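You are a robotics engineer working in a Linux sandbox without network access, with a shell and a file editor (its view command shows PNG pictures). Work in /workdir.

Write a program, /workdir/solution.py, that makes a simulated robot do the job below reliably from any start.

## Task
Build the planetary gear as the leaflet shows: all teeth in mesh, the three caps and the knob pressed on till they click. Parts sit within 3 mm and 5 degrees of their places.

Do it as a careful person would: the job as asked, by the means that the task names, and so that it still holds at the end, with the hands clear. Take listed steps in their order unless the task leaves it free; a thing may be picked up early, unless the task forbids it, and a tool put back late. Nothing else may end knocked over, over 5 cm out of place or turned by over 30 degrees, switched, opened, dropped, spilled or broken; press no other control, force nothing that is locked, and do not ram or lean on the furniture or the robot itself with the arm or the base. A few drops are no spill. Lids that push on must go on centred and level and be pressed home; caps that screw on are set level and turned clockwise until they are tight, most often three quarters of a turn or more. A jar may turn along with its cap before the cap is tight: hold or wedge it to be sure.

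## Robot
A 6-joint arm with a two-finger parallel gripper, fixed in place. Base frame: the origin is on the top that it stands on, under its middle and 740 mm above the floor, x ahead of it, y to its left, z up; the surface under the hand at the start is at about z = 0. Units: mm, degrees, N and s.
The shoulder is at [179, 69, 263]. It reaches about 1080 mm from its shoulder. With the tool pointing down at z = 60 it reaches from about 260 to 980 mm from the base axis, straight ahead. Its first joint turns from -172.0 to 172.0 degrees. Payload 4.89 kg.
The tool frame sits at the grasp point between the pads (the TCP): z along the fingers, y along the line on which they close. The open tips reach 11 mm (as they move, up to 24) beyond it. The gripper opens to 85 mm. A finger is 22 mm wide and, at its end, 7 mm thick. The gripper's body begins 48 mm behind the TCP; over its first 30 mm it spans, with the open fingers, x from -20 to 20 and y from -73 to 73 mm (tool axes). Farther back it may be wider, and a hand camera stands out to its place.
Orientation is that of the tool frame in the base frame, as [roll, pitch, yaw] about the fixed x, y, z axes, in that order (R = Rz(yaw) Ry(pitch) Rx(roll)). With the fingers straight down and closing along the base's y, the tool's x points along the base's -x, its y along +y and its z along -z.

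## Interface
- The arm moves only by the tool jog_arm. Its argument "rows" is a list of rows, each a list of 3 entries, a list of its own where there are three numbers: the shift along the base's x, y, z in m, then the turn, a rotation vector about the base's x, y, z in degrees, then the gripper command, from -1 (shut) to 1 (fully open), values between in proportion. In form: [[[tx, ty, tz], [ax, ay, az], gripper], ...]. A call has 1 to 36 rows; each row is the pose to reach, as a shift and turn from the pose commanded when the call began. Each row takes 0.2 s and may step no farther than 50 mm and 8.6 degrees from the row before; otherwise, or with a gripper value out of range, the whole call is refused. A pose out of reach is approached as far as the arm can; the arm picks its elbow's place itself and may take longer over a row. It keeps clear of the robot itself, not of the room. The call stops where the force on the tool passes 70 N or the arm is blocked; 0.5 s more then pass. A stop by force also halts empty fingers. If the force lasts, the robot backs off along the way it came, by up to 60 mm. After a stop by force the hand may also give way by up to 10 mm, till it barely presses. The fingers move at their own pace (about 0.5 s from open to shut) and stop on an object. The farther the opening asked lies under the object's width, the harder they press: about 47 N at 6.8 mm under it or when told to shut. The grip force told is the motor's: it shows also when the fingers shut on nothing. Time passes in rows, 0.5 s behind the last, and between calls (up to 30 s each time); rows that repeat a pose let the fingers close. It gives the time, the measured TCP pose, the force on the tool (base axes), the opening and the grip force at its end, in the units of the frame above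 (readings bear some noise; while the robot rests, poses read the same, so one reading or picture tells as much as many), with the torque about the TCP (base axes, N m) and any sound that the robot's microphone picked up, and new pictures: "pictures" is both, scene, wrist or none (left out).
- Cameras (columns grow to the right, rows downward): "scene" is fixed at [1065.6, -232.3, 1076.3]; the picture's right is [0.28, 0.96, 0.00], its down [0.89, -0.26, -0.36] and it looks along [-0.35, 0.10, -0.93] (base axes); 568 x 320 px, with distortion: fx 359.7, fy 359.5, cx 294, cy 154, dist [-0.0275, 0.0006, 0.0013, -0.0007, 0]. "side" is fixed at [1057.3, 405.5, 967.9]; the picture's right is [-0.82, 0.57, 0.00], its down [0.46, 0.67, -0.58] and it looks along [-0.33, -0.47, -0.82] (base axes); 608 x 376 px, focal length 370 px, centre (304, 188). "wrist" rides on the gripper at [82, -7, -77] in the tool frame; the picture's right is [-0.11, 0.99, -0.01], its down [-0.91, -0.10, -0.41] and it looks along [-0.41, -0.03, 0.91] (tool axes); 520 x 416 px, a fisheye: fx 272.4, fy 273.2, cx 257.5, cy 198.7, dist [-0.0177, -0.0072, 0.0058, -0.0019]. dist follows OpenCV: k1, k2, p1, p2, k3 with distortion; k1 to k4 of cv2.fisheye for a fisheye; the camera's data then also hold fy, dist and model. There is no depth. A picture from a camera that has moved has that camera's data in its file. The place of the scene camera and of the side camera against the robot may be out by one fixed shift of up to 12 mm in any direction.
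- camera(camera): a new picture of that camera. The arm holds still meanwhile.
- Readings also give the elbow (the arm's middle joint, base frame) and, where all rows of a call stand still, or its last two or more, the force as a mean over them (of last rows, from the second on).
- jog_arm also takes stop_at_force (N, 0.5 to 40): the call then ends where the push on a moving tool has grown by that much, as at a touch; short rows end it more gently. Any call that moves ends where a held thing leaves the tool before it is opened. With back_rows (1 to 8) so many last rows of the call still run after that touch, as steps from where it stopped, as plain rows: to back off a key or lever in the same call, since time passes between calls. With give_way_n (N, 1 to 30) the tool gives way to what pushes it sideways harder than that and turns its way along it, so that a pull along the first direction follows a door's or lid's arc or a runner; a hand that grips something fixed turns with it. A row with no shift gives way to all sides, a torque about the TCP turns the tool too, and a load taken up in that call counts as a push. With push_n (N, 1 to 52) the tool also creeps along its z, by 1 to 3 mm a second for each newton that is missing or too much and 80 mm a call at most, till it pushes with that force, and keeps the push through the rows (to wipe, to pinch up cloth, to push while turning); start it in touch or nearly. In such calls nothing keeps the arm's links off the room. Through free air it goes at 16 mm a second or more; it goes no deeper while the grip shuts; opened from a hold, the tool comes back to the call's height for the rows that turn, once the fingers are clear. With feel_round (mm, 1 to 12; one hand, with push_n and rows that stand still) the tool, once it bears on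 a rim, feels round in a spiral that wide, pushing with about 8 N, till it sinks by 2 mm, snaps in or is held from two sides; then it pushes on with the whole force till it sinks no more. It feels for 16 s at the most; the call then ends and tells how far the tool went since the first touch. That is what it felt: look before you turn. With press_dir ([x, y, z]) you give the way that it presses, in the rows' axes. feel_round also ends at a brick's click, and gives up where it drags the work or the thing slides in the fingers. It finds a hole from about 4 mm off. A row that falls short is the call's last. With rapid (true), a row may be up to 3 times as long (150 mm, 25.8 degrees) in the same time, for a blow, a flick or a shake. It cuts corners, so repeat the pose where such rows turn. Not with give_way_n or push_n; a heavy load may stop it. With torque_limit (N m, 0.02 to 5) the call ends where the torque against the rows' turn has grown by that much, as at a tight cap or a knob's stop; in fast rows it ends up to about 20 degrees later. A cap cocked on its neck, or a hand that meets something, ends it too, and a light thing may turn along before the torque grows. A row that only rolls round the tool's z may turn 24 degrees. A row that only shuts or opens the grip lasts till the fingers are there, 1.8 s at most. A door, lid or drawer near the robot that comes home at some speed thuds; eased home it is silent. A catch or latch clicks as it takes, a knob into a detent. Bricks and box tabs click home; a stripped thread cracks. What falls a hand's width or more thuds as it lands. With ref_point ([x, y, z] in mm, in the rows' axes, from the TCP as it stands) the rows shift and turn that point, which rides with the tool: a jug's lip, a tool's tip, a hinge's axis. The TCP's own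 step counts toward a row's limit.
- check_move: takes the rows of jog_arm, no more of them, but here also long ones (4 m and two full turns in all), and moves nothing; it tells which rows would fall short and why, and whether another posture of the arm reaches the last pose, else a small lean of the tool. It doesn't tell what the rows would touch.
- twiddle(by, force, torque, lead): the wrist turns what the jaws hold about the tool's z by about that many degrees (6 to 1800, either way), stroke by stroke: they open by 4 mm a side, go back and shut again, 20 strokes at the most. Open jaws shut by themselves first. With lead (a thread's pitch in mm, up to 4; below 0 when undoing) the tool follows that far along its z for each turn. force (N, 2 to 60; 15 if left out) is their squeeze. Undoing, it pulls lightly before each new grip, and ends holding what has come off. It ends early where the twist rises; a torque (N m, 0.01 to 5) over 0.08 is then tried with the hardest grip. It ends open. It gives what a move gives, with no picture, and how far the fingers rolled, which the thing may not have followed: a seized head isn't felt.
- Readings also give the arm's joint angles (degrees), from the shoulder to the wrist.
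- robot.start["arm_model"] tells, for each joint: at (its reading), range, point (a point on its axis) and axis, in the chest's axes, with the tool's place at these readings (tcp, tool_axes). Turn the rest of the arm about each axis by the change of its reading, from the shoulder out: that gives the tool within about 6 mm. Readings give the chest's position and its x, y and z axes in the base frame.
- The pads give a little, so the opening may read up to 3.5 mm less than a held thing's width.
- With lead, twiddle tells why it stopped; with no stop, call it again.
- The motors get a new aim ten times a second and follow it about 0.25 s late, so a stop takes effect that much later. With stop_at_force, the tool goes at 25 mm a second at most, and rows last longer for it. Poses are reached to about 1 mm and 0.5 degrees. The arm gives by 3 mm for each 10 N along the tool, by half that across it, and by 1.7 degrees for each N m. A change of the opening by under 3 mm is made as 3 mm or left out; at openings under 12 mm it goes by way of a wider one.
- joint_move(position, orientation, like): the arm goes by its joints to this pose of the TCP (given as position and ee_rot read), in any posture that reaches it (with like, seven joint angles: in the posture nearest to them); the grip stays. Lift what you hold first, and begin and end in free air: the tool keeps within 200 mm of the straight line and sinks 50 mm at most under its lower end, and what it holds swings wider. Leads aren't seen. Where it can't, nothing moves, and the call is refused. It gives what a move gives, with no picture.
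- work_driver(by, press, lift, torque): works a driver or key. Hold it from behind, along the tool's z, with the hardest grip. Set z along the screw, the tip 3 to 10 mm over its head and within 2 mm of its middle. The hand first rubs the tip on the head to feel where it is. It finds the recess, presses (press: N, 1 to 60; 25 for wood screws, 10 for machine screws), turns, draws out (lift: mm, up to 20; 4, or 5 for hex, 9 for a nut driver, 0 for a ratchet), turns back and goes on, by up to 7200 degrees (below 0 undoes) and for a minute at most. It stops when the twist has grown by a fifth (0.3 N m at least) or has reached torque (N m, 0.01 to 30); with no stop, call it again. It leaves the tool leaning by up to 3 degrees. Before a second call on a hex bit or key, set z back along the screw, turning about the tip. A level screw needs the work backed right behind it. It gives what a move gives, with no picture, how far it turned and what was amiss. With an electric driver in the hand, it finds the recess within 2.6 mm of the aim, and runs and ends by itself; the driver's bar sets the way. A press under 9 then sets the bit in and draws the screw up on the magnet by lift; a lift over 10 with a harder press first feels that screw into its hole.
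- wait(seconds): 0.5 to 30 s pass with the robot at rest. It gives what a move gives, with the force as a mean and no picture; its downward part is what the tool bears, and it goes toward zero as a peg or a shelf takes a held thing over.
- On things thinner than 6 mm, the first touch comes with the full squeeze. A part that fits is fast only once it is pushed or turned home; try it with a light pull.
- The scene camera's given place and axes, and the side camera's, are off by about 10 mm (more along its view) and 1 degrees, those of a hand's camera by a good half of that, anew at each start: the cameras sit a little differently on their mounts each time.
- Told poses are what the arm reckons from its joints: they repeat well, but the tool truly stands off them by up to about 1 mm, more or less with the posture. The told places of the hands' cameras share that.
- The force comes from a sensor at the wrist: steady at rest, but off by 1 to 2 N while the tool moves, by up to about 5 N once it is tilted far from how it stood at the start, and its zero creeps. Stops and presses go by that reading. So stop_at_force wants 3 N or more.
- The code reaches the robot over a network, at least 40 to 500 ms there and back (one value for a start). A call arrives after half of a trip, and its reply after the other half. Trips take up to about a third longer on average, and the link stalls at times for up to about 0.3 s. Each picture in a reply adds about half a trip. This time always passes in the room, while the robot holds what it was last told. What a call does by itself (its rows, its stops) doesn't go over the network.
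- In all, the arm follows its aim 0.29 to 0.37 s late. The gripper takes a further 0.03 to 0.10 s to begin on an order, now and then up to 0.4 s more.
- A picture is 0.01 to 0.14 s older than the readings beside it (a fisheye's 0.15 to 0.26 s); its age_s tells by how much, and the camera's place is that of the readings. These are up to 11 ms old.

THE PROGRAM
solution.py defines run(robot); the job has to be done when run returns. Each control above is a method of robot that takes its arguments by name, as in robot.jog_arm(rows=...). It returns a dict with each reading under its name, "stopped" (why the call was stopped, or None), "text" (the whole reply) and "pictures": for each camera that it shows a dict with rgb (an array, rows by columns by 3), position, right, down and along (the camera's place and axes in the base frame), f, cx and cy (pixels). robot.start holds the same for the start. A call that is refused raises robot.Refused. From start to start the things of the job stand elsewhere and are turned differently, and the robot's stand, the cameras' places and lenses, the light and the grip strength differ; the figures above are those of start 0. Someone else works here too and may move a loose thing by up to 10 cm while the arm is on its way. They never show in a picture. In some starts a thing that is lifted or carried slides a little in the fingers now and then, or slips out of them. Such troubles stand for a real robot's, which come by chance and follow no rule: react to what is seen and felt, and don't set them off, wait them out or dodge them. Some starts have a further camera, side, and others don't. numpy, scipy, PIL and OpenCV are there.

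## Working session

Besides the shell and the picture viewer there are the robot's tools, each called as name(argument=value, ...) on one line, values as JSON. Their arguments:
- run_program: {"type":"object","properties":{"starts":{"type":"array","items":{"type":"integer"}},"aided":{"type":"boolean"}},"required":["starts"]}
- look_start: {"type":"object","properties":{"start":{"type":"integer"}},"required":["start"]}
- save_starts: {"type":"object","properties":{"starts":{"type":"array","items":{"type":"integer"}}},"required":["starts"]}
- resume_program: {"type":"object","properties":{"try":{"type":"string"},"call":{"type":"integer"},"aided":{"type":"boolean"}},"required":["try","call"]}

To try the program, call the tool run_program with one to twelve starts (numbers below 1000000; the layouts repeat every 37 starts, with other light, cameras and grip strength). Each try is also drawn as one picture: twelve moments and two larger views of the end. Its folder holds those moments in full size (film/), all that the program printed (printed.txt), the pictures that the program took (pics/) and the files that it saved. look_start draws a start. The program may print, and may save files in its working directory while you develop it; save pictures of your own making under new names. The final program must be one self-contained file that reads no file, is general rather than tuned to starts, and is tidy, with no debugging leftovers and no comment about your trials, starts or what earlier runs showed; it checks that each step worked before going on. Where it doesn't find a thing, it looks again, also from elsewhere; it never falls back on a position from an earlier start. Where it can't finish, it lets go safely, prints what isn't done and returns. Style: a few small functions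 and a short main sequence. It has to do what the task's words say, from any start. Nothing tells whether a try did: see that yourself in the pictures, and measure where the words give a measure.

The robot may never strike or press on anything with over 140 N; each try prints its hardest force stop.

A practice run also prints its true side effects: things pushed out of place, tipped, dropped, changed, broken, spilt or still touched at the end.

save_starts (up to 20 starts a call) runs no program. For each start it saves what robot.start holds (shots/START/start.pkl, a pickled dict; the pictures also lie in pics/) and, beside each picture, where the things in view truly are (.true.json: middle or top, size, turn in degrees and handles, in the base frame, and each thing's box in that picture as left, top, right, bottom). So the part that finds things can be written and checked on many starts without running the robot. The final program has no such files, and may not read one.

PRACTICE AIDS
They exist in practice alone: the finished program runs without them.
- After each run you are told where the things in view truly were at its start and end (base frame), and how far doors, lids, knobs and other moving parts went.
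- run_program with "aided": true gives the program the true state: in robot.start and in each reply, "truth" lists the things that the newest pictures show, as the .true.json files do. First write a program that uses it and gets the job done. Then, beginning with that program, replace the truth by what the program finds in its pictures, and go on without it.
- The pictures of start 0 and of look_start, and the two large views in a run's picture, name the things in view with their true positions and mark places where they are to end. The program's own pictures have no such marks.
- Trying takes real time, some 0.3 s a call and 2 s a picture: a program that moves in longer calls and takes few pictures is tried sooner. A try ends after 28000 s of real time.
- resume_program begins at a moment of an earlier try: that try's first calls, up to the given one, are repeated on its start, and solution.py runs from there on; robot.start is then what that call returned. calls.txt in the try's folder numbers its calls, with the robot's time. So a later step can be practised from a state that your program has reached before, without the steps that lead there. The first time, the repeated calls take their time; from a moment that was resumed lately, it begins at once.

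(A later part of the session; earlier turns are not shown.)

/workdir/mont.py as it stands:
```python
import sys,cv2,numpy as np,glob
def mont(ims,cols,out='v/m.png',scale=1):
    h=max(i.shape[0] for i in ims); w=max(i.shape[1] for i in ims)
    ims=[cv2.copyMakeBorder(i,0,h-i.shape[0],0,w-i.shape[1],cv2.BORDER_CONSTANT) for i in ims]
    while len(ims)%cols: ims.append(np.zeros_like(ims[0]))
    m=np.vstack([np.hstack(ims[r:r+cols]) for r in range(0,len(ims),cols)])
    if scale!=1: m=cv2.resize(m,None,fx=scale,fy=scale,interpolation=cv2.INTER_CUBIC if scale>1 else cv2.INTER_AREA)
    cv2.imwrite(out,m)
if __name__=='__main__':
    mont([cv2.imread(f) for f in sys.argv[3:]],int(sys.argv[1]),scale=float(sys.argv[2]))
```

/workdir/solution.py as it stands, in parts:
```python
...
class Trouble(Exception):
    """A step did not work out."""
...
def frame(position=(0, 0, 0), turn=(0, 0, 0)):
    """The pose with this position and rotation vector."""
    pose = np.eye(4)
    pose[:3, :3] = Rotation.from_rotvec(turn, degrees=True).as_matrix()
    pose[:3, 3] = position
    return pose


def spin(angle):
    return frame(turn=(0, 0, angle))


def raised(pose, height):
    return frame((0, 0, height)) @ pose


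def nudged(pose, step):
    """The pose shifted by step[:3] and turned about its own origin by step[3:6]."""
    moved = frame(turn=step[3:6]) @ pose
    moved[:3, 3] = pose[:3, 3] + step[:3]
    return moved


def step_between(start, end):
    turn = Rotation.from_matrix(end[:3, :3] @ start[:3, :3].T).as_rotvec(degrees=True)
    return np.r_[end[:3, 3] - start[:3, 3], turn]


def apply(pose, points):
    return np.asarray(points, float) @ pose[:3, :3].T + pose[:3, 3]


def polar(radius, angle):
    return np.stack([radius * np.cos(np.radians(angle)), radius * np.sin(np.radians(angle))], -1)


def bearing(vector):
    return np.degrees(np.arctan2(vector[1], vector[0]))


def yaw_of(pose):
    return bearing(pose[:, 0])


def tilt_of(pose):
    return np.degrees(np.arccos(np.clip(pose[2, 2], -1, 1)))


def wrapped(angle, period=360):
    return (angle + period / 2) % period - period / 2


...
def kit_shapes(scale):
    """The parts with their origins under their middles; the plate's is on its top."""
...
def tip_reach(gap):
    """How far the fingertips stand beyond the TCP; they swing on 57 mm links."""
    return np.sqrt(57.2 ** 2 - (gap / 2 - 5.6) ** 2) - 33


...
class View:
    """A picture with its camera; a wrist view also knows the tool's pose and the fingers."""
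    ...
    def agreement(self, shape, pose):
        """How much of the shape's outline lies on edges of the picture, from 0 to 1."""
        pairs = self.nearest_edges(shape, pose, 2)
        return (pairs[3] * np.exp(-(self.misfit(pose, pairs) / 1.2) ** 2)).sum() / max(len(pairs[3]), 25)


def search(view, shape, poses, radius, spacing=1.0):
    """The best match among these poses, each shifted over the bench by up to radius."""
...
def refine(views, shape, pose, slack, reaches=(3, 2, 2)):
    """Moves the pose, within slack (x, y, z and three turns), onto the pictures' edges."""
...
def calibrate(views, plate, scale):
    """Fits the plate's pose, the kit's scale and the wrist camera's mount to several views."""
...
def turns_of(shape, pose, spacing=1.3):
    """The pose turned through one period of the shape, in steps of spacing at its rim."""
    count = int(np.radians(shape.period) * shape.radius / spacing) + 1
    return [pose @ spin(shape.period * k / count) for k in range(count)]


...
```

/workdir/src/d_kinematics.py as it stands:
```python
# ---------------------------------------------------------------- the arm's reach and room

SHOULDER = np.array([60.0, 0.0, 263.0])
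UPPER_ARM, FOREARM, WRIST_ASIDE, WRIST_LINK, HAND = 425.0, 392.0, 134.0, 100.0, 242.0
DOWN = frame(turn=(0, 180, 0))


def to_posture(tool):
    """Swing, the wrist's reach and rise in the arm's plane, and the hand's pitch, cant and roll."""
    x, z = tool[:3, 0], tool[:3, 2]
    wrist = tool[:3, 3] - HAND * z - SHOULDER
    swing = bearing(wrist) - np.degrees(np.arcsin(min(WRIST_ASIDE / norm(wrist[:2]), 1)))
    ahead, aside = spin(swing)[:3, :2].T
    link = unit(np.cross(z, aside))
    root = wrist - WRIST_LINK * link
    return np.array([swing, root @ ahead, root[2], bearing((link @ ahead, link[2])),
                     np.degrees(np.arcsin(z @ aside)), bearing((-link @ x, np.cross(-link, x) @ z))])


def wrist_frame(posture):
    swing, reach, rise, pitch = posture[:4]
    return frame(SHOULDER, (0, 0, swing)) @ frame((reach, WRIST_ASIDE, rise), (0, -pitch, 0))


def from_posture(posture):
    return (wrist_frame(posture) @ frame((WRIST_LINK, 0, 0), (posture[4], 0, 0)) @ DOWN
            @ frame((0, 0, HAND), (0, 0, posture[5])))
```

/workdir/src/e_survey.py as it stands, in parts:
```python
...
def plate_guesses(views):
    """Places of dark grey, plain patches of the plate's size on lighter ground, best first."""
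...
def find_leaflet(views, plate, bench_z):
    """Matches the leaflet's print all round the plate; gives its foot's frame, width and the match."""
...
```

View /workdir/v/m.png

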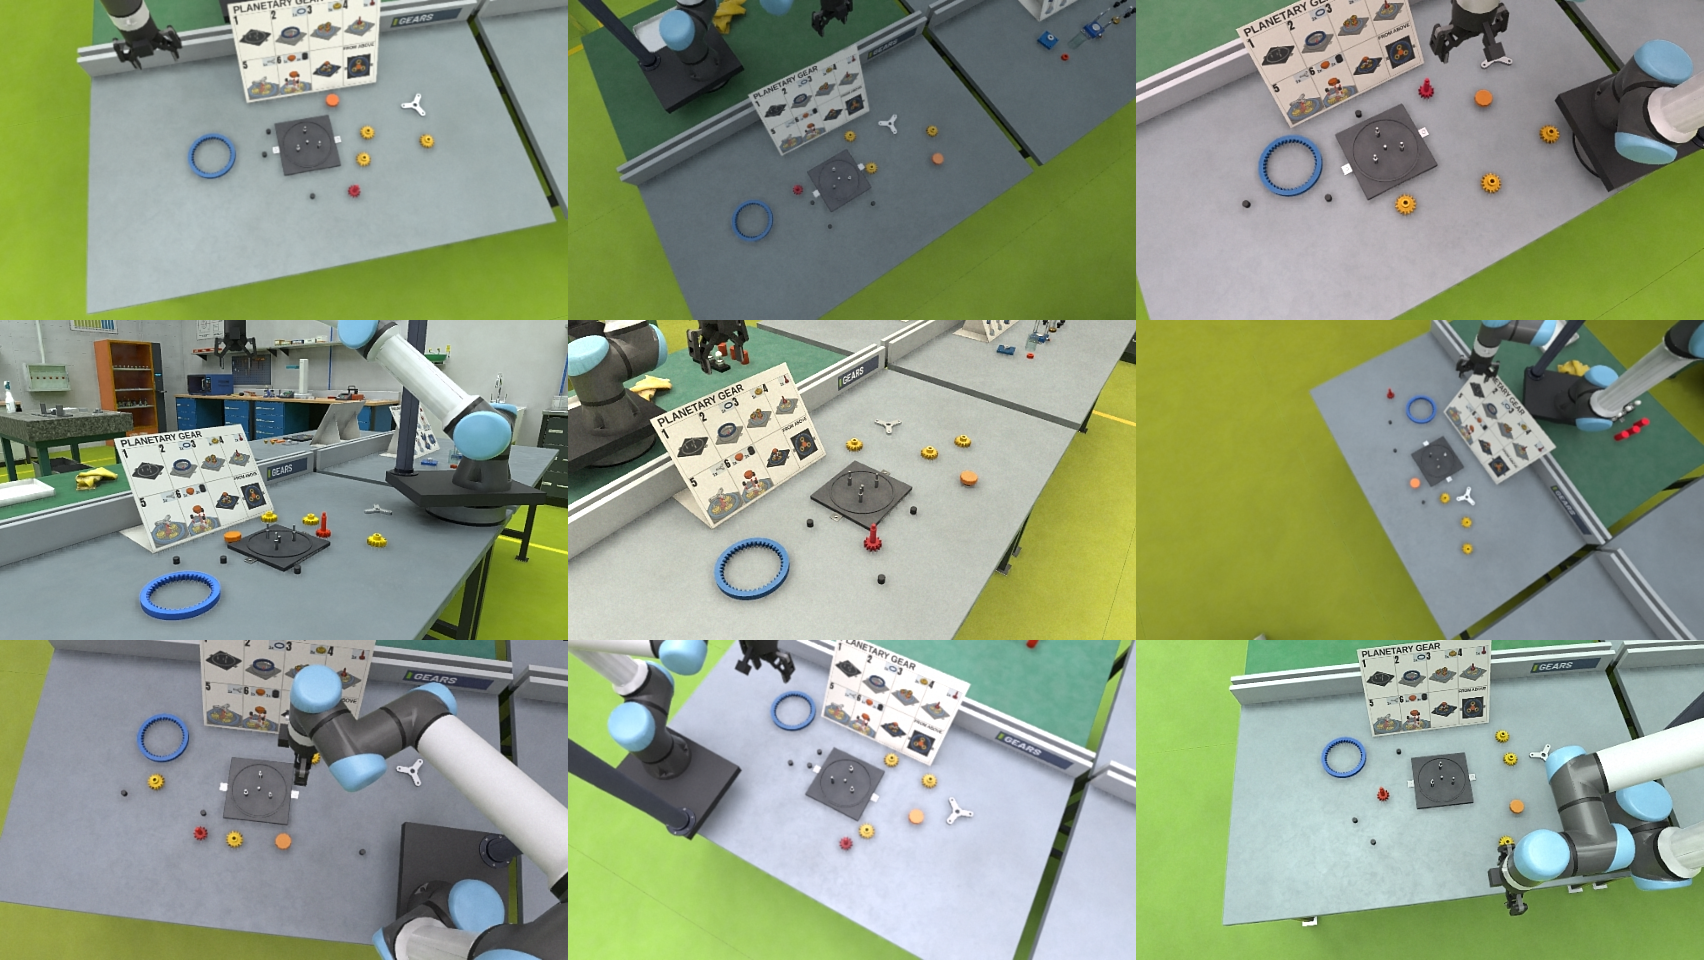

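```bash
cd /workdir && ls runs/006_start33/pics | head -8; python3 mont.py 4 0.8 $(ls runs/006_start33/pics/*wrist.png | sed -n '1p;2p;4p;6p;7p;8p;9p;10p;27p;29p;33p;34p;35p;36p;49p;50p'); python3 - <<'E'
import pickle,numpy as np
s=pickle.load(open('/workdir/shots/1/start.pkl','rb'))
for k,v in s.items():
    if k not in('pictures',): print(k,':',str(v)[:1500])
E
```

```text
000_scene.json
000_scene.png
000_side.json
000_side.png
000_wrist.json
000_wrist.png
003_wrist.json
003_wrist.png
stopped : None
text : t: 0.0
position: [356.2, 435.6, 302.2]
ee_rot: [180.0, 0.0, -179.9]
force: [0.0, 0.0, 0.0]
torque: [0.0, 0.0, 0.0]
finger_gap: 85.3
grip_force: 0.1
joint angles: [41.0, 5.9, 0.0, 105.3, 111.2, 90.0, 40.9]
elbow: [87.8, 33.9, 685.9]
chest position: [0.1, -0.0, 263.2]
chest axes: [[1.0, 0.0002, 0.0], [-0.0002, 1.0, 0.0], [0.0, 0.0, 1.0]]
t : 0.0
position : [356.2, 435.6, 302.2]
ee_rot : [180.0, 0.0, -179.9]
force : [0.0, 0.0, 0.0]
torque : [0.0, 0.0, 0.0]
finger_gap : 85.3
grip_force : 0.1
joint angles : [41.0, 5.9, 0.0, 105.3, 111.2, 90.0, 40.9]
elbow : [87.8, 33.9, 685.9]
chest position : [0.1, -0.0, 263.2]
chest axes : [[1.0, 0.0002, 0.0], [-0.0002, 1.0, 0.0], [0.0, 0.0, 1.0]]
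arm_model : {'at': [41.04, 5.88, 0.0, 105.28, 111.19, 90.03, 40.94], 'range': [[-170.0, 170.0], [-95.0, 112.0], [0.0, 0.0], [2.0, 164.0], [-66.0, 273.0], [-170.0, 170.0], [-175.0, 175.0]], 'point': [[60.0, 0.0, 0.0], [-30.6, 104.1, 0.0], [-30.6, 104.1, 0.0], [88.2, 33.9, 422.8], [364.0, 273.9, 281.3], [280.6, 369.7, 281.3], [356.1, 435.3, 181.3]], 'axis': [[0.0, 0.0, 1.0], [-0.6566, 0.7543, 0.0], [0.0, 0.0, 0.0], [-0.6566, 0.7543, 0.0], [0.6566, -0.7543, 0.0], [-0.7543, -0.6566, -0.0004], [0.0007, -0.0002, -1.0]], 'slides': [False, False, False, False, False, False, False], 'tcp': [356.2, 435.3, 39.3], 'tool_axes': [[-1.0, -0.0017, -0.0007], [-0.0017, 1.0, -0.0002], [0.0007, -0.0002, -1.0]]}
```

View /workdir/v/m.png

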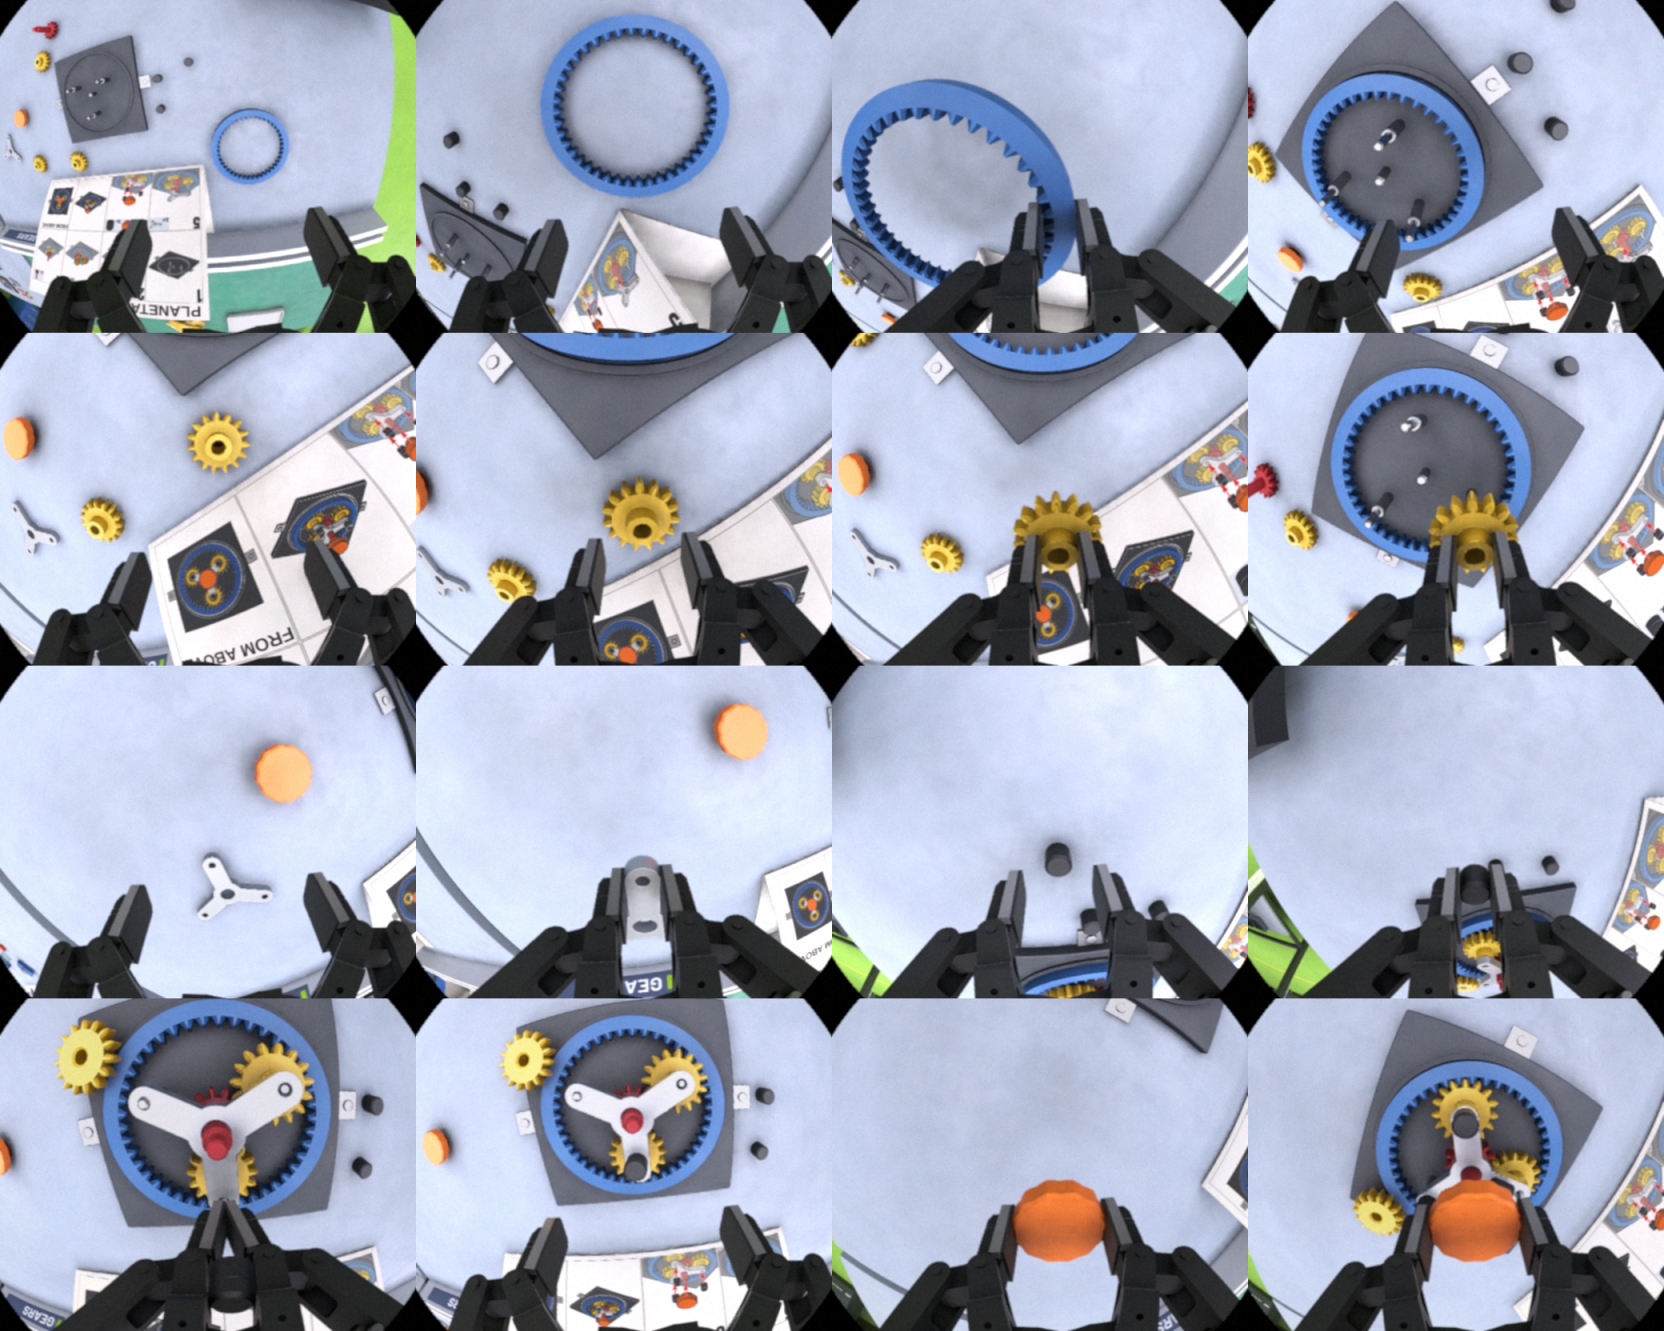

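```bash
cd /workdir && cat t6.py t7.py ex/e5.py; cut -c1-260 runs/007_start33/printed.txt | head -30; grep -n "check\|reach" runs/005_start33/printed.txt | cut -c1-420 | head -12
```

```text
from dev import *
from collections import defaultdict
C=defaultdict(list); ims=[]
KN={'ring gear':'ring','planet gear':'planet','sun gear':'sun','planet carrier':'carrier','axle cap':'cap','drive knob':'knob'}
for i in range(40):
    d=pickle.load(open(f'shots/{i}/start.pkl','rb')); v=wview(d)
    for t in json.load(open(f'shots/{i}/pics/000_wrist.true.json'))['things']:
        if t['name'] not in KN: continue
        k=KN[t['name']]; c=np.array(t['centre'],float)
        if norm(c[:2]-v.pose[:2,3])>420: continue
        if k=='ring': P=at_height(c[:2]+polar(72*t['size'][0]/156,np.arange(0,360,20)),c[2]+6)
        elif k=='carrier': P=at_height(c[:2]+polar(10,t['yaw']-90)+polar(22,t['yaw']+90+np.arange(3)*120),c[2]+5)
        else: P=at_height(c[:2]+polar({'cap':2,'planet':14,'sun':3,'knob':8}[k],np.arange(0,360,40)),c[2])
        rgb,ok=v.colours(P[None]); bg,ok2=v.colours(at_height(c[:2]+polar(t['size'][0]/2+40,np.arange(0,360,10)),c[2])[None])
        if ok.all():
            a=np.median(rgb[0],0); b=np.median(bg[ok2],0); r=np.log((a+5)/(b+5)); C[k].append([r[0]-r[1],r[1]-r[2],np.log(a.mean()/b.mean()),b.mean()])
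    ims.append(d['pictures']['wrist']['rgb'][...,::-1])
for k,a in C.items(): print(k,len(a),*[np.percentile(np.array(a)[:,j],[0,10,50,90,100]) for j in range(4)])
mont(ims[:20],5,scale=.7)
from dev import *
S=pickle.load(open('runs/004_start33/shots.pkl','rb'))
for n,L in S[24:]: print(n,L['position'],L['ee_rot'],to_posture(toolof(L)),L['joint angles'],L['t'])
def run(robot):
    a=Arm0(robot)
    def go(q,tag,**k):
        g=from_posture(np.array(q,float)); a.swing(g,tag=tag,**k); print('    off',step_between(g,a.pose),a.L['joint angles'])
    go([-78,650,129,0,0,0],'a')
    for u in (795,650,780,800,805): go([-78,u,129,0,0,0],str(u))
    go([-78,700,50,25,0,0],'b'); go([-78,810,50,25,0,0],'c'); go([-78,810,0,25,0,170],'d'); go([-78,700,50,25,0,0],'e')
    go([-20,300,200,0,0,0],'f'); go([30,160,150,-20,0,0],'g'); go([30,150,100,-25,20,150],'h');go([30,150,100,-25,-20,150],'i')
a t 3.3 [346.3, -705.4, 150.0] [179.9, 0.1, 101.9] F [-0.1, 0.3, -0.1] gap 85.3 0.1  
    off [-0.71  0.35  0.   -0.08 -0.12 -0.1 ] [-78.1, 44.5, 0.0, 71.8, 116.4, 89.9, 0.0]
795 t 5.0 [377.7, -847.4, 149.4] [-179.9, -0.2, 102.0] F [-0.5, 0.4, -0.4] gap 85.3 0.0  
    off [ 0.55  0.18 -0.6   0.17  0.14  0.  ] [-77.9, 72.0, 0.0, 18.4, 90.1, 90.1, 0.0]
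650 t 6.7 [347.3, -705.8, 151.0] [-180.0, 0.2, 102.0] F [0.1, 0.0, 0.0] gap 85.3 0.0  
    off [ 0.29 -0.05  1.   -0.2  -0.04 -0.  ] [-78.0, 44.5, 0.0, 71.8, 116.4, 90.0, 0.0]
780 t 8.1 [374.5, -832.9, 149.8] [-179.9, -0.3, 102.0] F [-0.7, 0.4, 0.5] gap 85.3 0.1  
    off [ 0.47  0.01 -0.2   0.27  0.16  0.  ] [-78.0, 67.0, 0.0, 28.5, 95.2, 90.1, 0.0]
800 t 9.1 [378.0, -852.0, 150.2] [-179.9, -0.1, 102.0] F [0.5, -0.3, -0.3] gap 85.3 0.1  
    off [-0.19  0.47  0.2   0.08  0.12  0.  ] [-78.0, 73.8, 0.0, 14.6, 88.3, 90.1, 0.0]
805 t 10.2 [378.9, -858.0, 150.6] [-179.9, 0.0, 102.0] F [-0.4, 0.5, 0.6] gap 85.3 0.0  
    off [-0.33 -0.64  0.6  -0.02  0.1  -0.  ] [-78.0, 77.9, 0.0, 6.1, 84.0, 90.1, 0.0]
b t 11.9 [377.3, -845.9, 135.8] [-180.0, 25.3, 102.1] F [0.2, -1.0, 1.4] gap 85.3 0.1  
    off [ 0.58 -0.37 -0.14 -0.29 -0.06  0.1 ] [-78.0, 56.5, 0.0, 61.8, 143.6, 90.0, -0.1]
c t 13.5 [399.4, -952.9, 135.5] [180.0, 25.0, 102.0] F [1.1, 0.1, 1.8] gap 85.3 0.1  
    off [-0.19  0.23 -0.44  0.   -0.   -0.  ] [-78.0, 79.9, 0.0, 13.7, 118.6, 90.0, 0.0]
d t 19.9 [399.6, -953.0, 86.2] [175.4, -24.5, -66.9] F [0.9, -0.2, 1.0] gap 85.3 0.1  
    off [0.01 0.13 0.26 0.1  0.01 0.1 ] [-78.0, 82.8, 0.0, 14.8, 122.6, 89.9, 169.9]
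e t 26.2 [377.0, -845.9, 135.7] [180.0, 25.2, 101.9] F [0.1, -0.1, 1.5] gap 85.3 0.0  
    off [ 0.28 -0.37 -0.24 -0.2  -0.04 -0.1 ] [-78.0, 56.5, 0.0, 61.7, 143.5, 90.0, 0.1]
f t 33.9 [481.6, -11.2, 220.5] [-179.8, -0.1, 160.1] F [-0.6, 0.0, 0.2] gap 85.3 0.0  
    off [-0.11 -0.31 -0.5  -0.15  0.16  0.1 ] [-19.9, -2.7, 0.0, 127.7, 124.8, 90.2, 0.0]
g t 37.9 [141.9, 202.2, 151.3] [-179.9, -20.0, -150.2] F [-0.3, 0.9, 1.2] gap 85.3 0.0  
    off [ 0.64  0.55 -0.09 -0.08 -0.05 -0.17] [30.0, -19.2, 0.0, 149.1, 109.9, 90.0, 0.2]
h t 43.8 [76.8, 260.4, 114.9] [-150.7, 12.3, 58.8] F [-1.4, 0.6, 0.4] gap 85.3 0.1  
    off [ 0.02  0.41  0.26 -0.15 -0.02  0.09] [30.2, -10.8, 0.0, 154.8, 119.0, 70.0, 150.2]
i t 45.8 [158.9, 117.6, 114.2] [176.6, 31.0, 63.4] F [0.5, -0.1, 1.2] gap 85.3 0.1  
    off [-0.65  0.97 -0.44  0.52  0.16 -0.23] [29.7, -11.1, 0.0, 155.1, 119.1, 109.6, 149.8]
2:[-60, 790, 0, 20, 0, -60] [ 659.42 -770.22   69.8 ] {'every row is in reach': '', 'truth': [{'name': 'ring gear', 'centre': [457.0, -206.0, 2.0], 'size': [165.0, 165.0, 15.0], 'yaw': 110.0, 'tilt': 0, 'foot_top_z': [-5.0, 10.0]}, {'name': 'planet gear', 'centre': [455.0, -616.0, 9.0], 'size': [53.0, 53.0, 28.0], 'yaw': 29.0, 'tilt': 0, 'foot_top_z': [-5.0, 22.0]}, {'name': 'planet gear', 'centre': [448.0, -765.0, 9
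3:[-60, 800, 0, 20, 0, -60] [ 664.42 -778.88   69.8 ] {'every row is in reach': '', 'truth': [{'name': 'ring gear', 'centre': [457.0, -206.0, 2.0], 'size': [165.0, 165.0, 15.0], 'yaw': 110.0, 'tilt': 0, 'foot_top_z': [-5.0, 10.0]}, {'name': 'planet gear', 'centre': [455.0, -616.0, 9.0], 'size': [53.0, 53.0, 28.0], 'yaw': 29.0, 'tilt': 0, 'foot_top_z': [-5.0, 22.0]}, {'name': 'planet gear', 'centre': [448.0, -765.0, 9
4:[-60, 810, 0, 20, 0, -60] [ 669.42 -787.54   69.8 ] {'every row is in reach': '', 'truth': [{'name': 'ring gear', 'centre': [457.0, -206.0, 2.0], 'size': [165.0, 165.0, 15.0], 'yaw': 110.0, 'tilt': 0, 'foot_top_z': [-5.0, 10.0]}, {'name': 'planet gear', 'centre': [455.0, -616.0, 9.0], 'size': [53.0, 53.0, 28.0], 'yaw': 29.0, 'tilt': 0, 'foot_top_z': [-5.0, 22.0]}, {'name': 'planet gear', 'centre': [448.0, -765.0, 9
5:[-60, 815, 0, 20, 0, -60] [ 671.92 -791.87   69.8 ] {'every row is in reach': '', 'truth': [{'name': 'ring gear', 'centre': [457.0, -206.0, 2.0], 'size': [165.0, 165.0, 15.0], 'yaw': 110.0, 'tilt': 0, 'foot_top_z': [-5.0, 10.0]}, {'name': 'planet gear', 'centre': [455.0, -616.0, 9.0], 'size': [53.0, 53.0, 28.0], 'yaw': 29.0, 'tilt': 0, 'foot_top_z': [-5.0, 22.0]}, {'name': 'planet gear', 'centre': [448.0, -765.0, 9
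6:[-60, 200, 0, 0, 0, -60] [ 326.05 -192.81   21.  ] {'every row is in reach': '', 'truth': [{'name': 'ring gear', 'centre': [457.0, -206.0, 2.0], 'size': [165.0, 165.0, 15.0], 'yaw': 110.0, 'tilt': 0, 'foot_top_z': [-5.0, 10.0]}, {'name': 'planet gear', 'centre': [455.0, -616.0, 9.0], 'size': [53.0, 53.0, 28.0], 'yaw': 29.0, 'tilt': 0, 'foot_top_z': [-5.0, 22.0]}, {'name': 'planet gear', 'centre': [448.0, -765.0, 9.
7:[-60, 170, 0, 0, 0, -60] [ 311.05 -166.83   21.  ] {'every row is in reach': '', 'truth': [{'name': 'ring gear', 'centre': [457.0, -206.0, 2.0], 'size': [165.0, 165.0, 15.0], 'yaw': 110.0, 'tilt': 0, 'foot_top_z': [-5.0, 10.0]}, {'name': 'planet gear', 'centre': [455.0, -616.0, 9.0], 'size': [53.0, 53.0, 28.0], 'yaw': 29.0, 'tilt': 0, 'foot_top_z': [-5.0, 22.0]}, {'name': 'planet gear', 'centre': [448.0, -765.0, 9.
8:[-60, 150, 0, 0, 0, -60] [ 301.05 -149.51   21.  ] {'every row is in reach': '', 'truth': [{'name': 'ring gear', 'centre': [457.0, -206.0, 2.0], 'size': [165.0, 165.0, 15.0], 'yaw': 110.0, 'tilt': 0, 'foot_top_z': [-5.0, 10.0]}, {'name': 'planet gear', 'centre': [455.0, -616.0, 9.0], 'size': [53.0, 53.0, 28.0], 'yaw': 29.0, 'tilt': 0, 'foot_top_z': [-5.0, 22.0]}, {'name': 'planet gear', 'centre': [448.0, -765.0, 9.
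9:[-60, 130, 0, 0, 0, -60] [ 291.05 -132.19   21.  ] {'would fall short': "row 1 (row 1: the arm would meet the robot's body; short by 36.0 mm and 0.0 degrees; no clear posture reaches the last pose from here; it does with the tool turned by [-15.0, 0.0, 0.0] degrees about the base axes)", 'truth': [{'name': 'ring gear', 'centre': [457.0, -206.0, 2.0], 'size': [165.0, 165.0, 15.0], 'yaw': 110.0, 'tilt': 0, 'foot_top_
10:[-60, 120, 0, 0, 0, -60] [ 286.05 -123.53   21.  ] {'would fall short': "row 1 (row 1: the arm would meet the robot's body; short by 48.0 mm and 0.0 degrees; no clear posture reaches the last pose from here; it does with the tool turned by [-15.0, 0.0, 0.0] degrees about the base axes)", 'truth': [{'name': 'ring gear', 'centre': [457.0, -206.0, 2.0], 'size': [165.0, 165.0, 15.0], 'yaw': 110.0, 'tilt': 0, 'foot_top
11:[-60, 200, 30, -20, 0, -90] [ 281.65 -115.9    31.39] {'every row is in reach': '', 'truth': [{'name': 'ring gear', 'centre': [457.0, -206.0, 2.0], 'size': [165.0, 165.0, 15.0], 'yaw': 110.0, 'tilt': 0, 'foot_top_z': [-5.0, 10.0]}, {'name': 'planet gear', 'centre': [455.0, -616.0, 9.0], 'size': [53.0, 53.0, 28.0], 'yaw': 29.0, 'tilt': 0, 'foot_top_z': [-5.0, 22.0]}, {'name': 'planet gear', 'centre': [448.0, -765.0
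12:[-60, 170, 30, -20, 0, -90] [266.65 -89.92  31.39] {'every row is in reach': '', 'truth': [{'name': 'ring gear', 'centre': [457.0, -206.0, 2.0], 'size': [165.0, 165.0, 15.0], 'yaw': 110.0, 'tilt': 0, 'foot_top_z': [-5.0, 10.0]}, {'name': 'planet gear', 'centre': [455.0, -616.0, 9.0], 'size': [53.0, 53.0, 28.0], 'yaw': 29.0, 'tilt': 0, 'foot_top_z': [-5.0, 22.0]}, {'name': 'planet gear', 'centre': [448.0, -765.0, 9
13:[-60, 150, 30, -20, 0, -90] [256.65 -72.6   31.39] {'every row is in reach': '', 'truth': [{'name': 'ring gear', 'centre': [457.0, -206.0, 2.0], 'size': [165.0, 165.0, 15.0], 'yaw': 110.0, 'tilt': 0, 'foot_top_z': [-5.0, 10.0]}, {'name': 'planet gear', 'centre': [455.0, -616.0, 9.0], 'size': [53.0, 53.0, 28.0], 'yaw': 29.0, 'tilt': 0, 'foot_top_z': [-5.0, 22.0]}, {'name': 'planet gear', 'centre': [448.0, -765.0, 9
```

```bash
cd /workdir && python3 - <<'E'
s=open('src/d_kinematics.py').read()
s=s.rstrip('\n')+'''


def in_reach(posture):
    swing, reach, rise, _, cant, roll = posture
    return reach > 150 and np.hypot(reach, rise) < 809 and max(abs(swing), abs(roll)) < 169 and abs(cant) < 60


def hand_balls(gap):
    """The fingers, palm, camera and flange as balls (x, y, z, radius) in the tool frame."""
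    half, tip = gap / 2, tip_reach(gap)
    side = [(x, half + 3.5, tip - 3.5, 3.5) for x in (-8, 0, 8)]
    side += [(x, half + r, tip - back, r) for x in (-6, 6) for back, r in ((13, 5), (27, 7))]
    side += [(0, half + 16, tip - 48, 16), (0, 35 + 0.22 * gap, -48, 20), (0, 22, -68, 22)]
    middle = [(84, 0, -88, 30), (55, 0, -115, 30), (0, 0, -100, 40), (0, 0, -140, 44), (0, 0, -185, 48)]
    return np.vstack([side, np.multiply(side, (1, -1, 1, 1)), middle])


def moved_balls(pose, balls):
    return np.c_[apply(pose, balls[:, :3]), balls[:, 3]]


def arm_balls(posture):
    """The upper arm, forearm and wrist as balls in the base frame."""
    swing, reach, rise = posture[:3]
    span = np.hypot(reach, rise)
    bend = np.arccos(np.clip((UPPER_ARM ** 2 + span ** 2 - FOREARM ** 2) / (2 * UPPER_ARM * span), -1, 1))
    x, z = polar(UPPER_ARM, bearing((reach, rise)) + np.degrees(bend))
    links = np.vstack([np.linspace((x / 2, 138, z / 2, 46), (x, 138, z, 46), 6), [(x, 138, z, 65), (x, 50, z, 62)],
                       np.linspace((x, 7, z, 48), (reach, 7, rise, 42), 10)])
    wrist = np.array([(0, -WRIST_ASIDE, 0, 52), (0, -65, 0, 45), (0, 0, 0, 55), (WRIST_LINK, 0, 0, 55)])
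    return np.vstack([moved_balls(frame(SHOULDER, (0, 0, swing)), links), moved_balls(wrist_frame(posture), wrist)])


def block(pose, low, high, rounding=0):
    """An obstacle: the box between two corners in a frame, grown sideways by rounding."""
    middle = np.add(low, high) / 2
    return np.r_[inv(pose @ frame(middle))[:3].ravel(), high - middle, rounding]


def post(pose, radius, top):
    return block(pose, (0, 0, 0), (0, 0, top), radius)


def distances(blocks, balls):
    """How far each ball is from each obstacle; below zero where they overlap."""
    blocks = np.array(blocks)
    local = blocks[:, :12].reshape(-1, 3, 4) @ np.c_[balls[:, :3], np.ones(len(balls))].T
    x, y, z = np.moveaxis(np.abs(local) - blocks[:, 12:15, None], 1, 0)

    def beyond(a, b):
        return np.hypot(np.maximum(a, 0), np.maximum(b, 0)) + np.minimum(np.maximum(a, b), 0)
    return beyond(beyond(x, y) - blocks[:, 15:], z) - balls[:, 3]


def sweep(start, end):
    """Tool poses from one posture to the other, in steps that fit a row."""
    count = 1
    while True:
        poses = [from_posture(posture) for posture in np.linspace(start, end, count + 1)]
        steps = np.array([step_between(a, b) for a, b in zip(poses, poses[1:])])
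        excess = max(norm(steps[:, :3], axis=1).max() / 42, norm(steps[:, 3:], axis=1).max() / 7.5)
        if excess <= 1:
            return poses[1:] if excess > 1e-3 else []
        count = int(count * excess) + 1


def lifted(tool, level):
    """The tool's posture raised to a level, and drawn in if the arm is too short for that."""
    posture = to_posture(raised(tool, max(level - tool[2, 3], 0)))
    posture[1] = min(posture[1], np.sqrt(811 ** 2 - posture[2] ** 2))
    return posture


class Room:
    """What the arm has to keep clear of: fixtures by name, and the loose parts."""

    def __init__(self):
        self.fixtures = {"stand": block(frame(), (-147, -212, 0), (147, 137, 102)),
                         "column": post(frame((*SHOULDER[:2], 0)), 80, 350),
                         "bench": post(frame((0, 0, -300)), 3000, 600)}
        self.loose = []

    def gaps(self, tool, hand):
        balls = np.vstack([moved_balls(tool, hand), arm_balls(to_posture(tool))])
        return distances([*self.fixtures.values(), *self.loose], balls).min(1)

    def awkwardness(self, tool, hand):
        """A cost that grows near obstacles and joint limits, and is infinite beyond them."""
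        posture = to_posture(tool)
        gaps = self.gaps(tool, hand) if in_reach(posture) else np.array([-1])
        if gaps[:len(self.fixtures)].min() < 0:
            return np.inf
        return ((30 * np.exp(-gaps / 3) + 6 * np.exp(-gaps / 25)).sum() + 8 * np.exp((abs(posture[5]) - 169) / 10)
                + 8 * np.exp((np.hypot(*posture[1:3]) - 809) / 15) + 8 * np.exp((150 - posture[1]) / 25))

    def route(self, start, goal, hand):
        """The lowest way from start to goal that passes over everything, or None."""
        least = np.minimum(np.minimum(self.gaps(start, hand), self.gaps(goal, hand)) - 1.5, 14)
        for level in min(start[2, 3], goal[2, 3]) + np.array([0, 25, 50, 80, 120, 170, 230, 300, 380]):
            stops = [to_posture(start), lifted(start, level), lifted(goal, level), to_posture(goal)]
            path = [start] + [pose for a, b in zip(stops, stops[1:]) for pose in sweep(a, b)]
            halfway = (nudged(a, step_between(a, b) / 2) for a, b in zip(path, path[1:]))
            if all((self.gaps(pose, hand) >= least).all() for pose in [*path, *halfway]):
                return path[1:] or [goal]
        return None


'''
open('src/d_kinematics.py','w').write(s)
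E
git init -q . 2>/dev/null; printf 'runs\nshots\nv\npics\nstart0\n__pycache__\n*.pkl\n' > .gitignore
cat > src/g_arm.py <<'E'
# ---------------------------------------------------------------- moving the arm

OPEN = 85.0


class Arm:
    """Moves the tool through poses and keeps the latest readings."""

    def __init__(self, robot):
        self.robot, self.room, self.mount_error = robot, Room(), np.eye(4)
        self.load, self.opening, self.clicked = np.zeros((0, 4)), OPEN, False
        self.read(robot.start)
        self.aim = self.pose

    def read(self, reply):
        self.reply, self.gap, self.stopped = reply, reply["finger_gap"], reply["stopped"]
        self.force = np.array(reply.get("mean force", reply["force"]))
        self.clicked |= any(sound in str(reply.get("heard")) for sound in ("snap", "click"))
        self.pose = frame(reply["position"], Rotation.from_euler("xyz", reply["ee_rot"], True).as_rotvec(True))

    def rows(self, poses):
        grip = float(np.clip(2 * self.opening / OPEN - 1, -1, 1))
        return [[(step[:3] / 1000).tolist(), step[3:].tolist(), grip]
                for step in (step_between(self.aim, pose) for pose in poses)]

    def follow(self, poses, **options):
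        """Runs through the poses; tells whether nothing stopped the arm."""
        for first in range(0, len(poses), 20):
            part = poses[first:first + 20]
            self.read(self.robot.jog_arm(rows=self.rows(part), **options))
            lag = step_between(part[-1], self.pose)
            self.aim = self.pose if self.stopped or norm(lag) > 2 else nudged(part[-1], lag / 2)
            if self.stopped:
                return False
        return True

    def line(self, goal, stride=25, **options):
        step = step_between(self.aim, goal)
        count = int(max(norm(step[:3]) / stride, norm(step[3:]) / 7)) + 1
        return self.follow([nudged(self.aim, step * k / count) for k in range(1, count + 1)], **options)

    def settle(self, goal):
        """Goes to a pose close by, as exactly as the joints' friction allows."""
        for _ in range(4):
            self.line(goal)
            if norm(step_between(self.pose, goal)[:2]) < 0.25:
                break

    def rise(self, height):
        return self.line(from_posture(lifted(self.aim, self.aim[2, 3] + height)), 15)

    def grip(self, opening):
        self.opening = min(opening, OPEN)
        self.follow([self.aim] * 3)

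    def hand(self, gap=None):
        return np.vstack([hand_balls(self.gap if gap is None else gap), self.load])

    def can_reach(self, goal):
        path = self.room.route(self.pose, goal, self.hand())
        if path is None:
            return False
        return "would fall short" not in self.robot.check_move(rows=self.rows(path[::-4][::-1]))

    def travel(self, goal):
        """Goes to a pose round or over whatever is in between."""
        path = self.room.route(self.aim, goal, self.hand())
        if path is None or not self.follow(path) or norm(step_between(self.pose, goal)) > 6:
            raise Trouble(f"the arm did not get there ({self.stopped or 'no clear way'})")

    def view(self):
        self.follow([self.aim] * 2, pictures="wrist")
        return View(self.reply["pictures"]["wrist"], self.pose, self.gap, self.mount_error)

    def room_views(self):
        return [View(self.robot.camera(camera=name)["pictures"][name])
                for name in self.robot.start["pictures"] if name != "wrist"]

    def effort(self, goal):
        """A small cost for turning the wrist."""
        return abs(to_posture(goal)[5] - to_posture(self.pose)[5]) / 40

    def look_at(self, point, depth, ahead=80, dislike=None):
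        """Takes a picture with the point so far beyond the TCP and so far to the camera's side of it."""
        options = []
        for yaw, lean, extra in product(range(0, 360, 15), (0, -10, 10, -20, 20, -32, 32), (0, 70)):
            tool = frame(point, (0, 0, yaw)) @ frame(turn=(0, lean, 0)) @ DOWN @ frame((-ahead, 0, -depth - extra))
            cost = dislike(yaw, lean) if dislike else abs(lean) / 2 + self.effort(tool)
            options.append((cost + extra / 6 + self.room.awkwardness(tool, self.hand(OPEN)), tool))
        for cost, tool in sorted(options, key=lambda option: option[0])[:25]:
            if cost < np.inf and self.can_reach(tool):
                self.travel(tool)
                self.grip(OPEN) if self.gap < OPEN - 2 else None
                return self.view()
        raise Trouble("the camera cannot get to a place that it has to see")


E
cat > ex/log.py <<'E'
import pickle,time
np.set_printoptions(suppress=True,precision=2,linewidth=190)
def ps(p): return f"({p[0,3]:.2f},{p[1,3]:.2f},{p[2,3]:.2f}) yaw {yaw_of(p):.1f} tilt {tilt_of(p):.1f}"
SHOTS=[]
_view=Arm.view
def _v(s):
    v=_view(s); v.n=len(SHOTS); SHOTS.append(s.reply); return v
Arm.view=_v
E
cat > ex/e6.py <<'E'
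def match_plate(view, guess):
    fits = []
    for scale in (0.92, 0.96, 1.0, 1.04, 1.08):
        shape = kit_shapes(scale)["plate"]
        pose = search(view, shape, turns_of(shape, frame((*guess, 7)), 6), 60, 2.5)
        pose = refine([view], shape, pose, (10, 10, 15, 0, 0, 5), (5, 3, 2))
        fits.append((view.agreement(shape, pose) - abs(pose[2, 3] - 7) / 300, pose, scale))
    return max(fits, key=lambda fit: fit[0])

def run(robot):
    arm=Arm(robot); t0=time.process_time()
    arm.rise(360-arm.pose[2,3])
    views=arm.room_views()+[arm.view()]; fixed=[v.lens for v in views[:-1]]
    for guess in plate_guesses(views):
        v=arm.look_at((*guess,0),360,-10); score,plate,scale=match_plate(v,guess); print('guess',guess,score,ps(plate),scale)
        if score>.2: break
    foot,W,m=find_leaflet(views+[v],plate,-5); print('leaflet',ps(foot),W,m,time.process_time()-t0)
    F=arm.room.fixtures
    F['bench']=post(frame((0,0,-300)),3000,385)
    F['leaflet']=block(foot@frame(turn=(0,-LEAFLET_SLOPE,0)),(0,-W/2-25,-60),(LEAFLET_LENGTH*W+15,W/2+25,25))
    F['back']=block(foot,(0.3*W,-W/2-25,0),(LEAFLET_DEPTH*W+25,W/2+25,0.55*W))
    cal=[v]; y0=yaw_of(arm.pose)+180
    for turn,lean in ((0,0),(0,20),(90,-20),(180,20),(180,-10)):
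        cal.append(arm.look_at(plate[:3,3],150,20,lambda y,l: abs(wrapped(y-y0-turn))/4+abs(l-lean)/2))
        print(to_posture(arm.pose),arm.reply['t'])
    plate,scale,arm.mount_error=calibrate(cal,plate,scale); K=kit_shapes(scale)
    ag=[np.mean([c.agreement(K['axles'],plate@spin(a)) for c in cal[1:]]) for a in (0,90,180,270)]
    plate=plate@spin(90*np.argmax(ag)); print('plate',ps(plate),scale,step_between(frame(),arm.mount_error),np.array(ag),np.array([c.agreement(K['plate'],plate) for c in cal]))
    for side in (-330,330):
        p=plate[:3,3]+foot[:3,1]*side-foot[:3,0]*20
        try: arm.look_at(p,290,-10); print(to_posture(arm.pose),arm.reply['t'])
        except Trouble as e: print(e)
    print('cpu',time.process_time()-t0)
    pickle.dump(dict(shots=SHOTS,fixed=fixed,plate=plate,scale=scale,err=arm.mount_error,foot=foot,W=W),open('survey.pkl','wb'))
E
cat src/[a-y]_*.py ex/log.py ex/e6.py > solution.py; python3 -c "import solution"; git add -A >/dev/null; git commit -qm wip
```

```text
bash: git: command not found
bash: git: command not found
```

run_program(starts=[1,6,7], aided=true)

```text
start 1: the program ran to its end; ended at 61 s after 28 calls; force stops 0; side effects: none; picture: runs/008_start1/film.png
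truly, at the start (base frame, mm): ring gear middle [683.0, -172.0, 0.0], turned 49.0 degrees; planet gear middle [805.0, 622.0, 6.0], turned -87.0 degrees; planet gear middle [783.0, 319.0, 6.0], turned 43.0 degrees; planet gear middle [626.0, 331.0, 6.0], turned 61.0 degrees; sun gear middle [686.0, 33.0, 26.0], turned -141.0 degrees; planet carrier middle [674.0, 509.0, -2.0], turned 21.0 degrees; axle cap middle [899.0, 239.0, 1.0], turned -138.0 degrees; axle cap middle [761.0, 51.0, 1.0], turned -52.0 degrees; axle cap middle [872.0, 54.0, 1.0], turned -90.0 degrees; drive knob middle [910.0, 557.0, 5.0], turned -106.0 degrees; gear leaflet middle [461.0, 272.0, 124.0], turned 83.0 degrees
truly, at the end (base frame, mm): ring gear middle [683.0, -172.0, 0.0], turned 49.0 degrees; planet gear middle [805.0, 622.0, 6.0], turned -87.0 degrees; planet gear middle [783.0, 319.0, 6.0], turned 43.0 degrees; planet gear middle [626.0, 331.0, 6.0], turned 61.0 degrees; sun gear middle [686.0, 33.0, 26.0], turned -141.0 degrees; planet carrier middle [674.0, 509.0, -2.0], turned 21.0 degrees; axle cap middle [899.0, 239.0, 1.0], turned -138.0 degrees; axle cap middle [761.0, 51.0, 1.0], turned -52.0 degrees; axle cap middle [872.0, 54.0, 1.0], turned -90.0 degrees; drive knob middle [910.0, 557.0, 5.0], turned -106.0 degrees
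guess [760. 170.] 0.5975497401051829 (742.94,188.51,4.74) yaw 85.2 tilt 0.0 1.0
leaflet (543.79,252.04,-5.00) yaw 173.1 tilt 0.0 404.77283006602784 1.8271242050489502 17.155416935999998
[  3.53 609.16 133.3    0.11   0.17  33.73] 31.4
[ -1.58 716.59 134.54 -17.72   9.43  27.15] 34.7
[ -4.1  518.78 100.76   9.14  17.76 -63.02] 40.2
[  13.09  500.36   77.38   14.73  -13.69 -138.55] 45.7
[   2.39  630.29  145.96   -8.22    5.36 -147.69] 49.4
plate (746.90,186.51,4.18) yaw 175.5 tilt 0.0 0.9940424281073278 [-2.74 -1.15  3.62 -0.2  -0.33 -0.38] [0.02 0.45 0.02 0.01] [0.59 0.65 0.65 0.62 0.64 0.63]
[  28.42  728.77  251.95    8.71   -4.72 -151.74] 54.4
[ -24.06  573.57  272.59    0.06   -0.08 -129.26] 61.0
cpu 18.632642898

start 6: the program ran to its end; ended at 65 s after 29 calls; force stops 0; side effects: none; picture: runs/008_start6/film.png
truly, at the start (base frame, mm): ring gear middle [271.0, 826.0, 2.0], turned -14.0 degrees; planet gear middle [89.0, 157.0, 8.0], turned -128.0 degrees; planet gear middle [59.0, 589.0, 8.0], turned 106.0 degrees; planet gear middle [26.0, 366.0, 8.0], turned 122.0 degrees; sun gear middle [335.0, 413.0, 30.0], turned -64.0 degrees; planet carrier middle [374.0, 182.0, 0.0], turned -102.0 degrees; axle cap middle [341.0, 611.0, 3.0], turned 126.0 degrees; axle cap middle [213.0, 963.0, 3.0], turned -6.0 degrees; axle cap middle [149.0, 763.0, 3.0], turned -22.0 degrees; drive knob middle [250.0, 279.0, 7.0], turned -167.0 degrees; gear leaflet middle [494.0, 599.0, 126.0], turned -83.0 degrees
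truly, at the end (base frame, mm): ring gear middle [271.0, 826.0, 2.0], turned -14.0 degrees; planet gear middle [89.0, 157.0, 8.0], turned -128.0 degrees; planet gear middle [59.0, 589.0, 8.0], turned 106.0 degrees; planet gear middle [26.0, 366.0, 8.0], turned 122.0 degrees; sun gear middle [335.0, 413.0, 30.0], turned -64.0 degrees; planet carrier middle [374.0, 182.0, 0.0], turned -102.0 degrees; axle cap middle [341.0, 611.0, 3.0], turned 126.0 degrees; axle cap middle [213.0, 963.0, 3.0], turned -6.0 degrees; axle cap middle [149.0, 763.0, 3.0], turned -22.0 degrees; drive knob middle [250.0, 279.0, 7.0], turned -167.0 degrees
guess [210. 570.] 0.6780506473052688 (223.44,580.81,1.56) yaw 4.9 tilt 0.0 1.08
leaflet (409.02,583.78,-5.00) yaw 6.1 tilt 0.0 408.74282198562275 2.009897032089789 17.311181780000002
[ 59.96 497.8  131.     0.     0.14  45.06] 30.0
[ 52.38 584.34 128.51 -15.86  11.67  35.73] 33.8
[ 52.41 391.98  91.45  12.59  15.54 -51.01] 39.8
[  73.99  426.69   81.82   10.45  -17.03 -122.46] 45.9
[  58.25  515.54  141.33   -7.16    6.71 -137.07] 50.1
plate (214.98,581.61,5.90) yaw 5.2 tilt 0.0 1.0693225231593844 [ 7.68  2.57  0.19 -0.05 -0.09 -0.23] [0.43 0.03 0.02 0.02] [0.69 0.73 0.74 0.54 0.72 0.7 ]
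[  28.24  176.51  274.51   -0.      0.14 -136.76] 55.9
[  78.12  739.13  253.22    8.58   -5.34 -147.2 ] 64.7
cpu 18.835613175

start 7: the program crashed; ended at 5 s after 29 calls; force stops 0; side effects: none; picture: runs/008_start7/film.png
truly, at the start (base frame, mm): ring gear middle [427.0, -794.0, 0.0], turned -60.0 degrees; planet gear middle [210.0, -345.0, 5.0], turned 164.0 degrees; planet gear middle [30.0, -608.0, 5.0], turned -37.0 degrees; planet gear middle [57.0, -489.0, 5.0], turned -151.0 degrees; sun gear middle [149.0, -470.0, 25.0], turned 168.0 degrees; planet carrier middle [-23.0, -276.0, -2.0], turned -161.0 degrees; axle cap middle [289.0, -829.0, 0.0], turned -153.0 degrees; axle cap middle [290.0, -723.0, 0.0], turned 20.0 degrees; axle cap middle [344.0, -561.0, 0.0], turned -131.0 degrees; drive knob middle [183.0, -707.0, 5.0], turned -79.0 degrees
truly, at the end (base frame, mm): ring gear middle [427.0, -794.0, 0.0], turned -60.0 degrees; planet gear middle [210.0, -345.0, 5.0], turned 164.0 degrees; planet gear middle [30.0, -608.0, 5.0], turned -37.0 degrees; planet gear middle [57.0, -489.0, 5.0], turned -151.0 degrees; sun gear middle [149.0, -470.0, 25.0], turned 168.0 degrees; planet carrier middle [-23.0, -276.0, -2.0], turned -161.0 degrees; axle cap middle [289.0, -829.0, 0.0], turned -153.0 degrees; axle cap middle [290.0, -723.0, 0.0], turned 20.0 degrees; axle cap middle [344.0, -561.0, 0.0], turned -131.0 degrees; drive knob middle [183.0, -707.0, 5.0], turned -79.0 degrees
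Traceback (most recent call last):
  File "solution.py", line 666, in run
    v=arm.look_at((*guess,0),360,-10); score,plate,scale=match_plate(v,guess); print('guess',guess,score,ps(plate),scale)
  File "solution.py", line 641, in look_at
    raise Trouble("the camera cannot get to a place that it has to see")
<run_path>.Trouble: the camera cannot get to a place that it has to see
```

```bash
cd /workdir && cut -c1-300 runs/008_start7/calls.txt | head -8; cat >> ex/log.py <<'E'
_can=Arm.can_reach
def _c(s,goal):
    path = s.room.route(s.pose, goal, s.hand())
    if path is None: print('  no route',to_posture(goal)); return False
    r=s.robot.check_move(rows=s.rows(path[::-4][::-1]))
    if 'would fall short' in r: print('  short',to_posture(s.pose),to_posture(goal),len(path[::-4]),r['would fall short'][:200]); return False
    return True
Arm.can_reach=_c
E
cat src/[a-y]_*.py ex/log.py ex/e6.py > solution.py
```

```text
1 0.9 s jog_arm
2 1.0 s camera
3 1.1 s camera
4 2.3 s jog_arm
5 2.6 s check_move
6 2.7 s check_move
7 2.8 s check_move
8 2.9 s check_move
```

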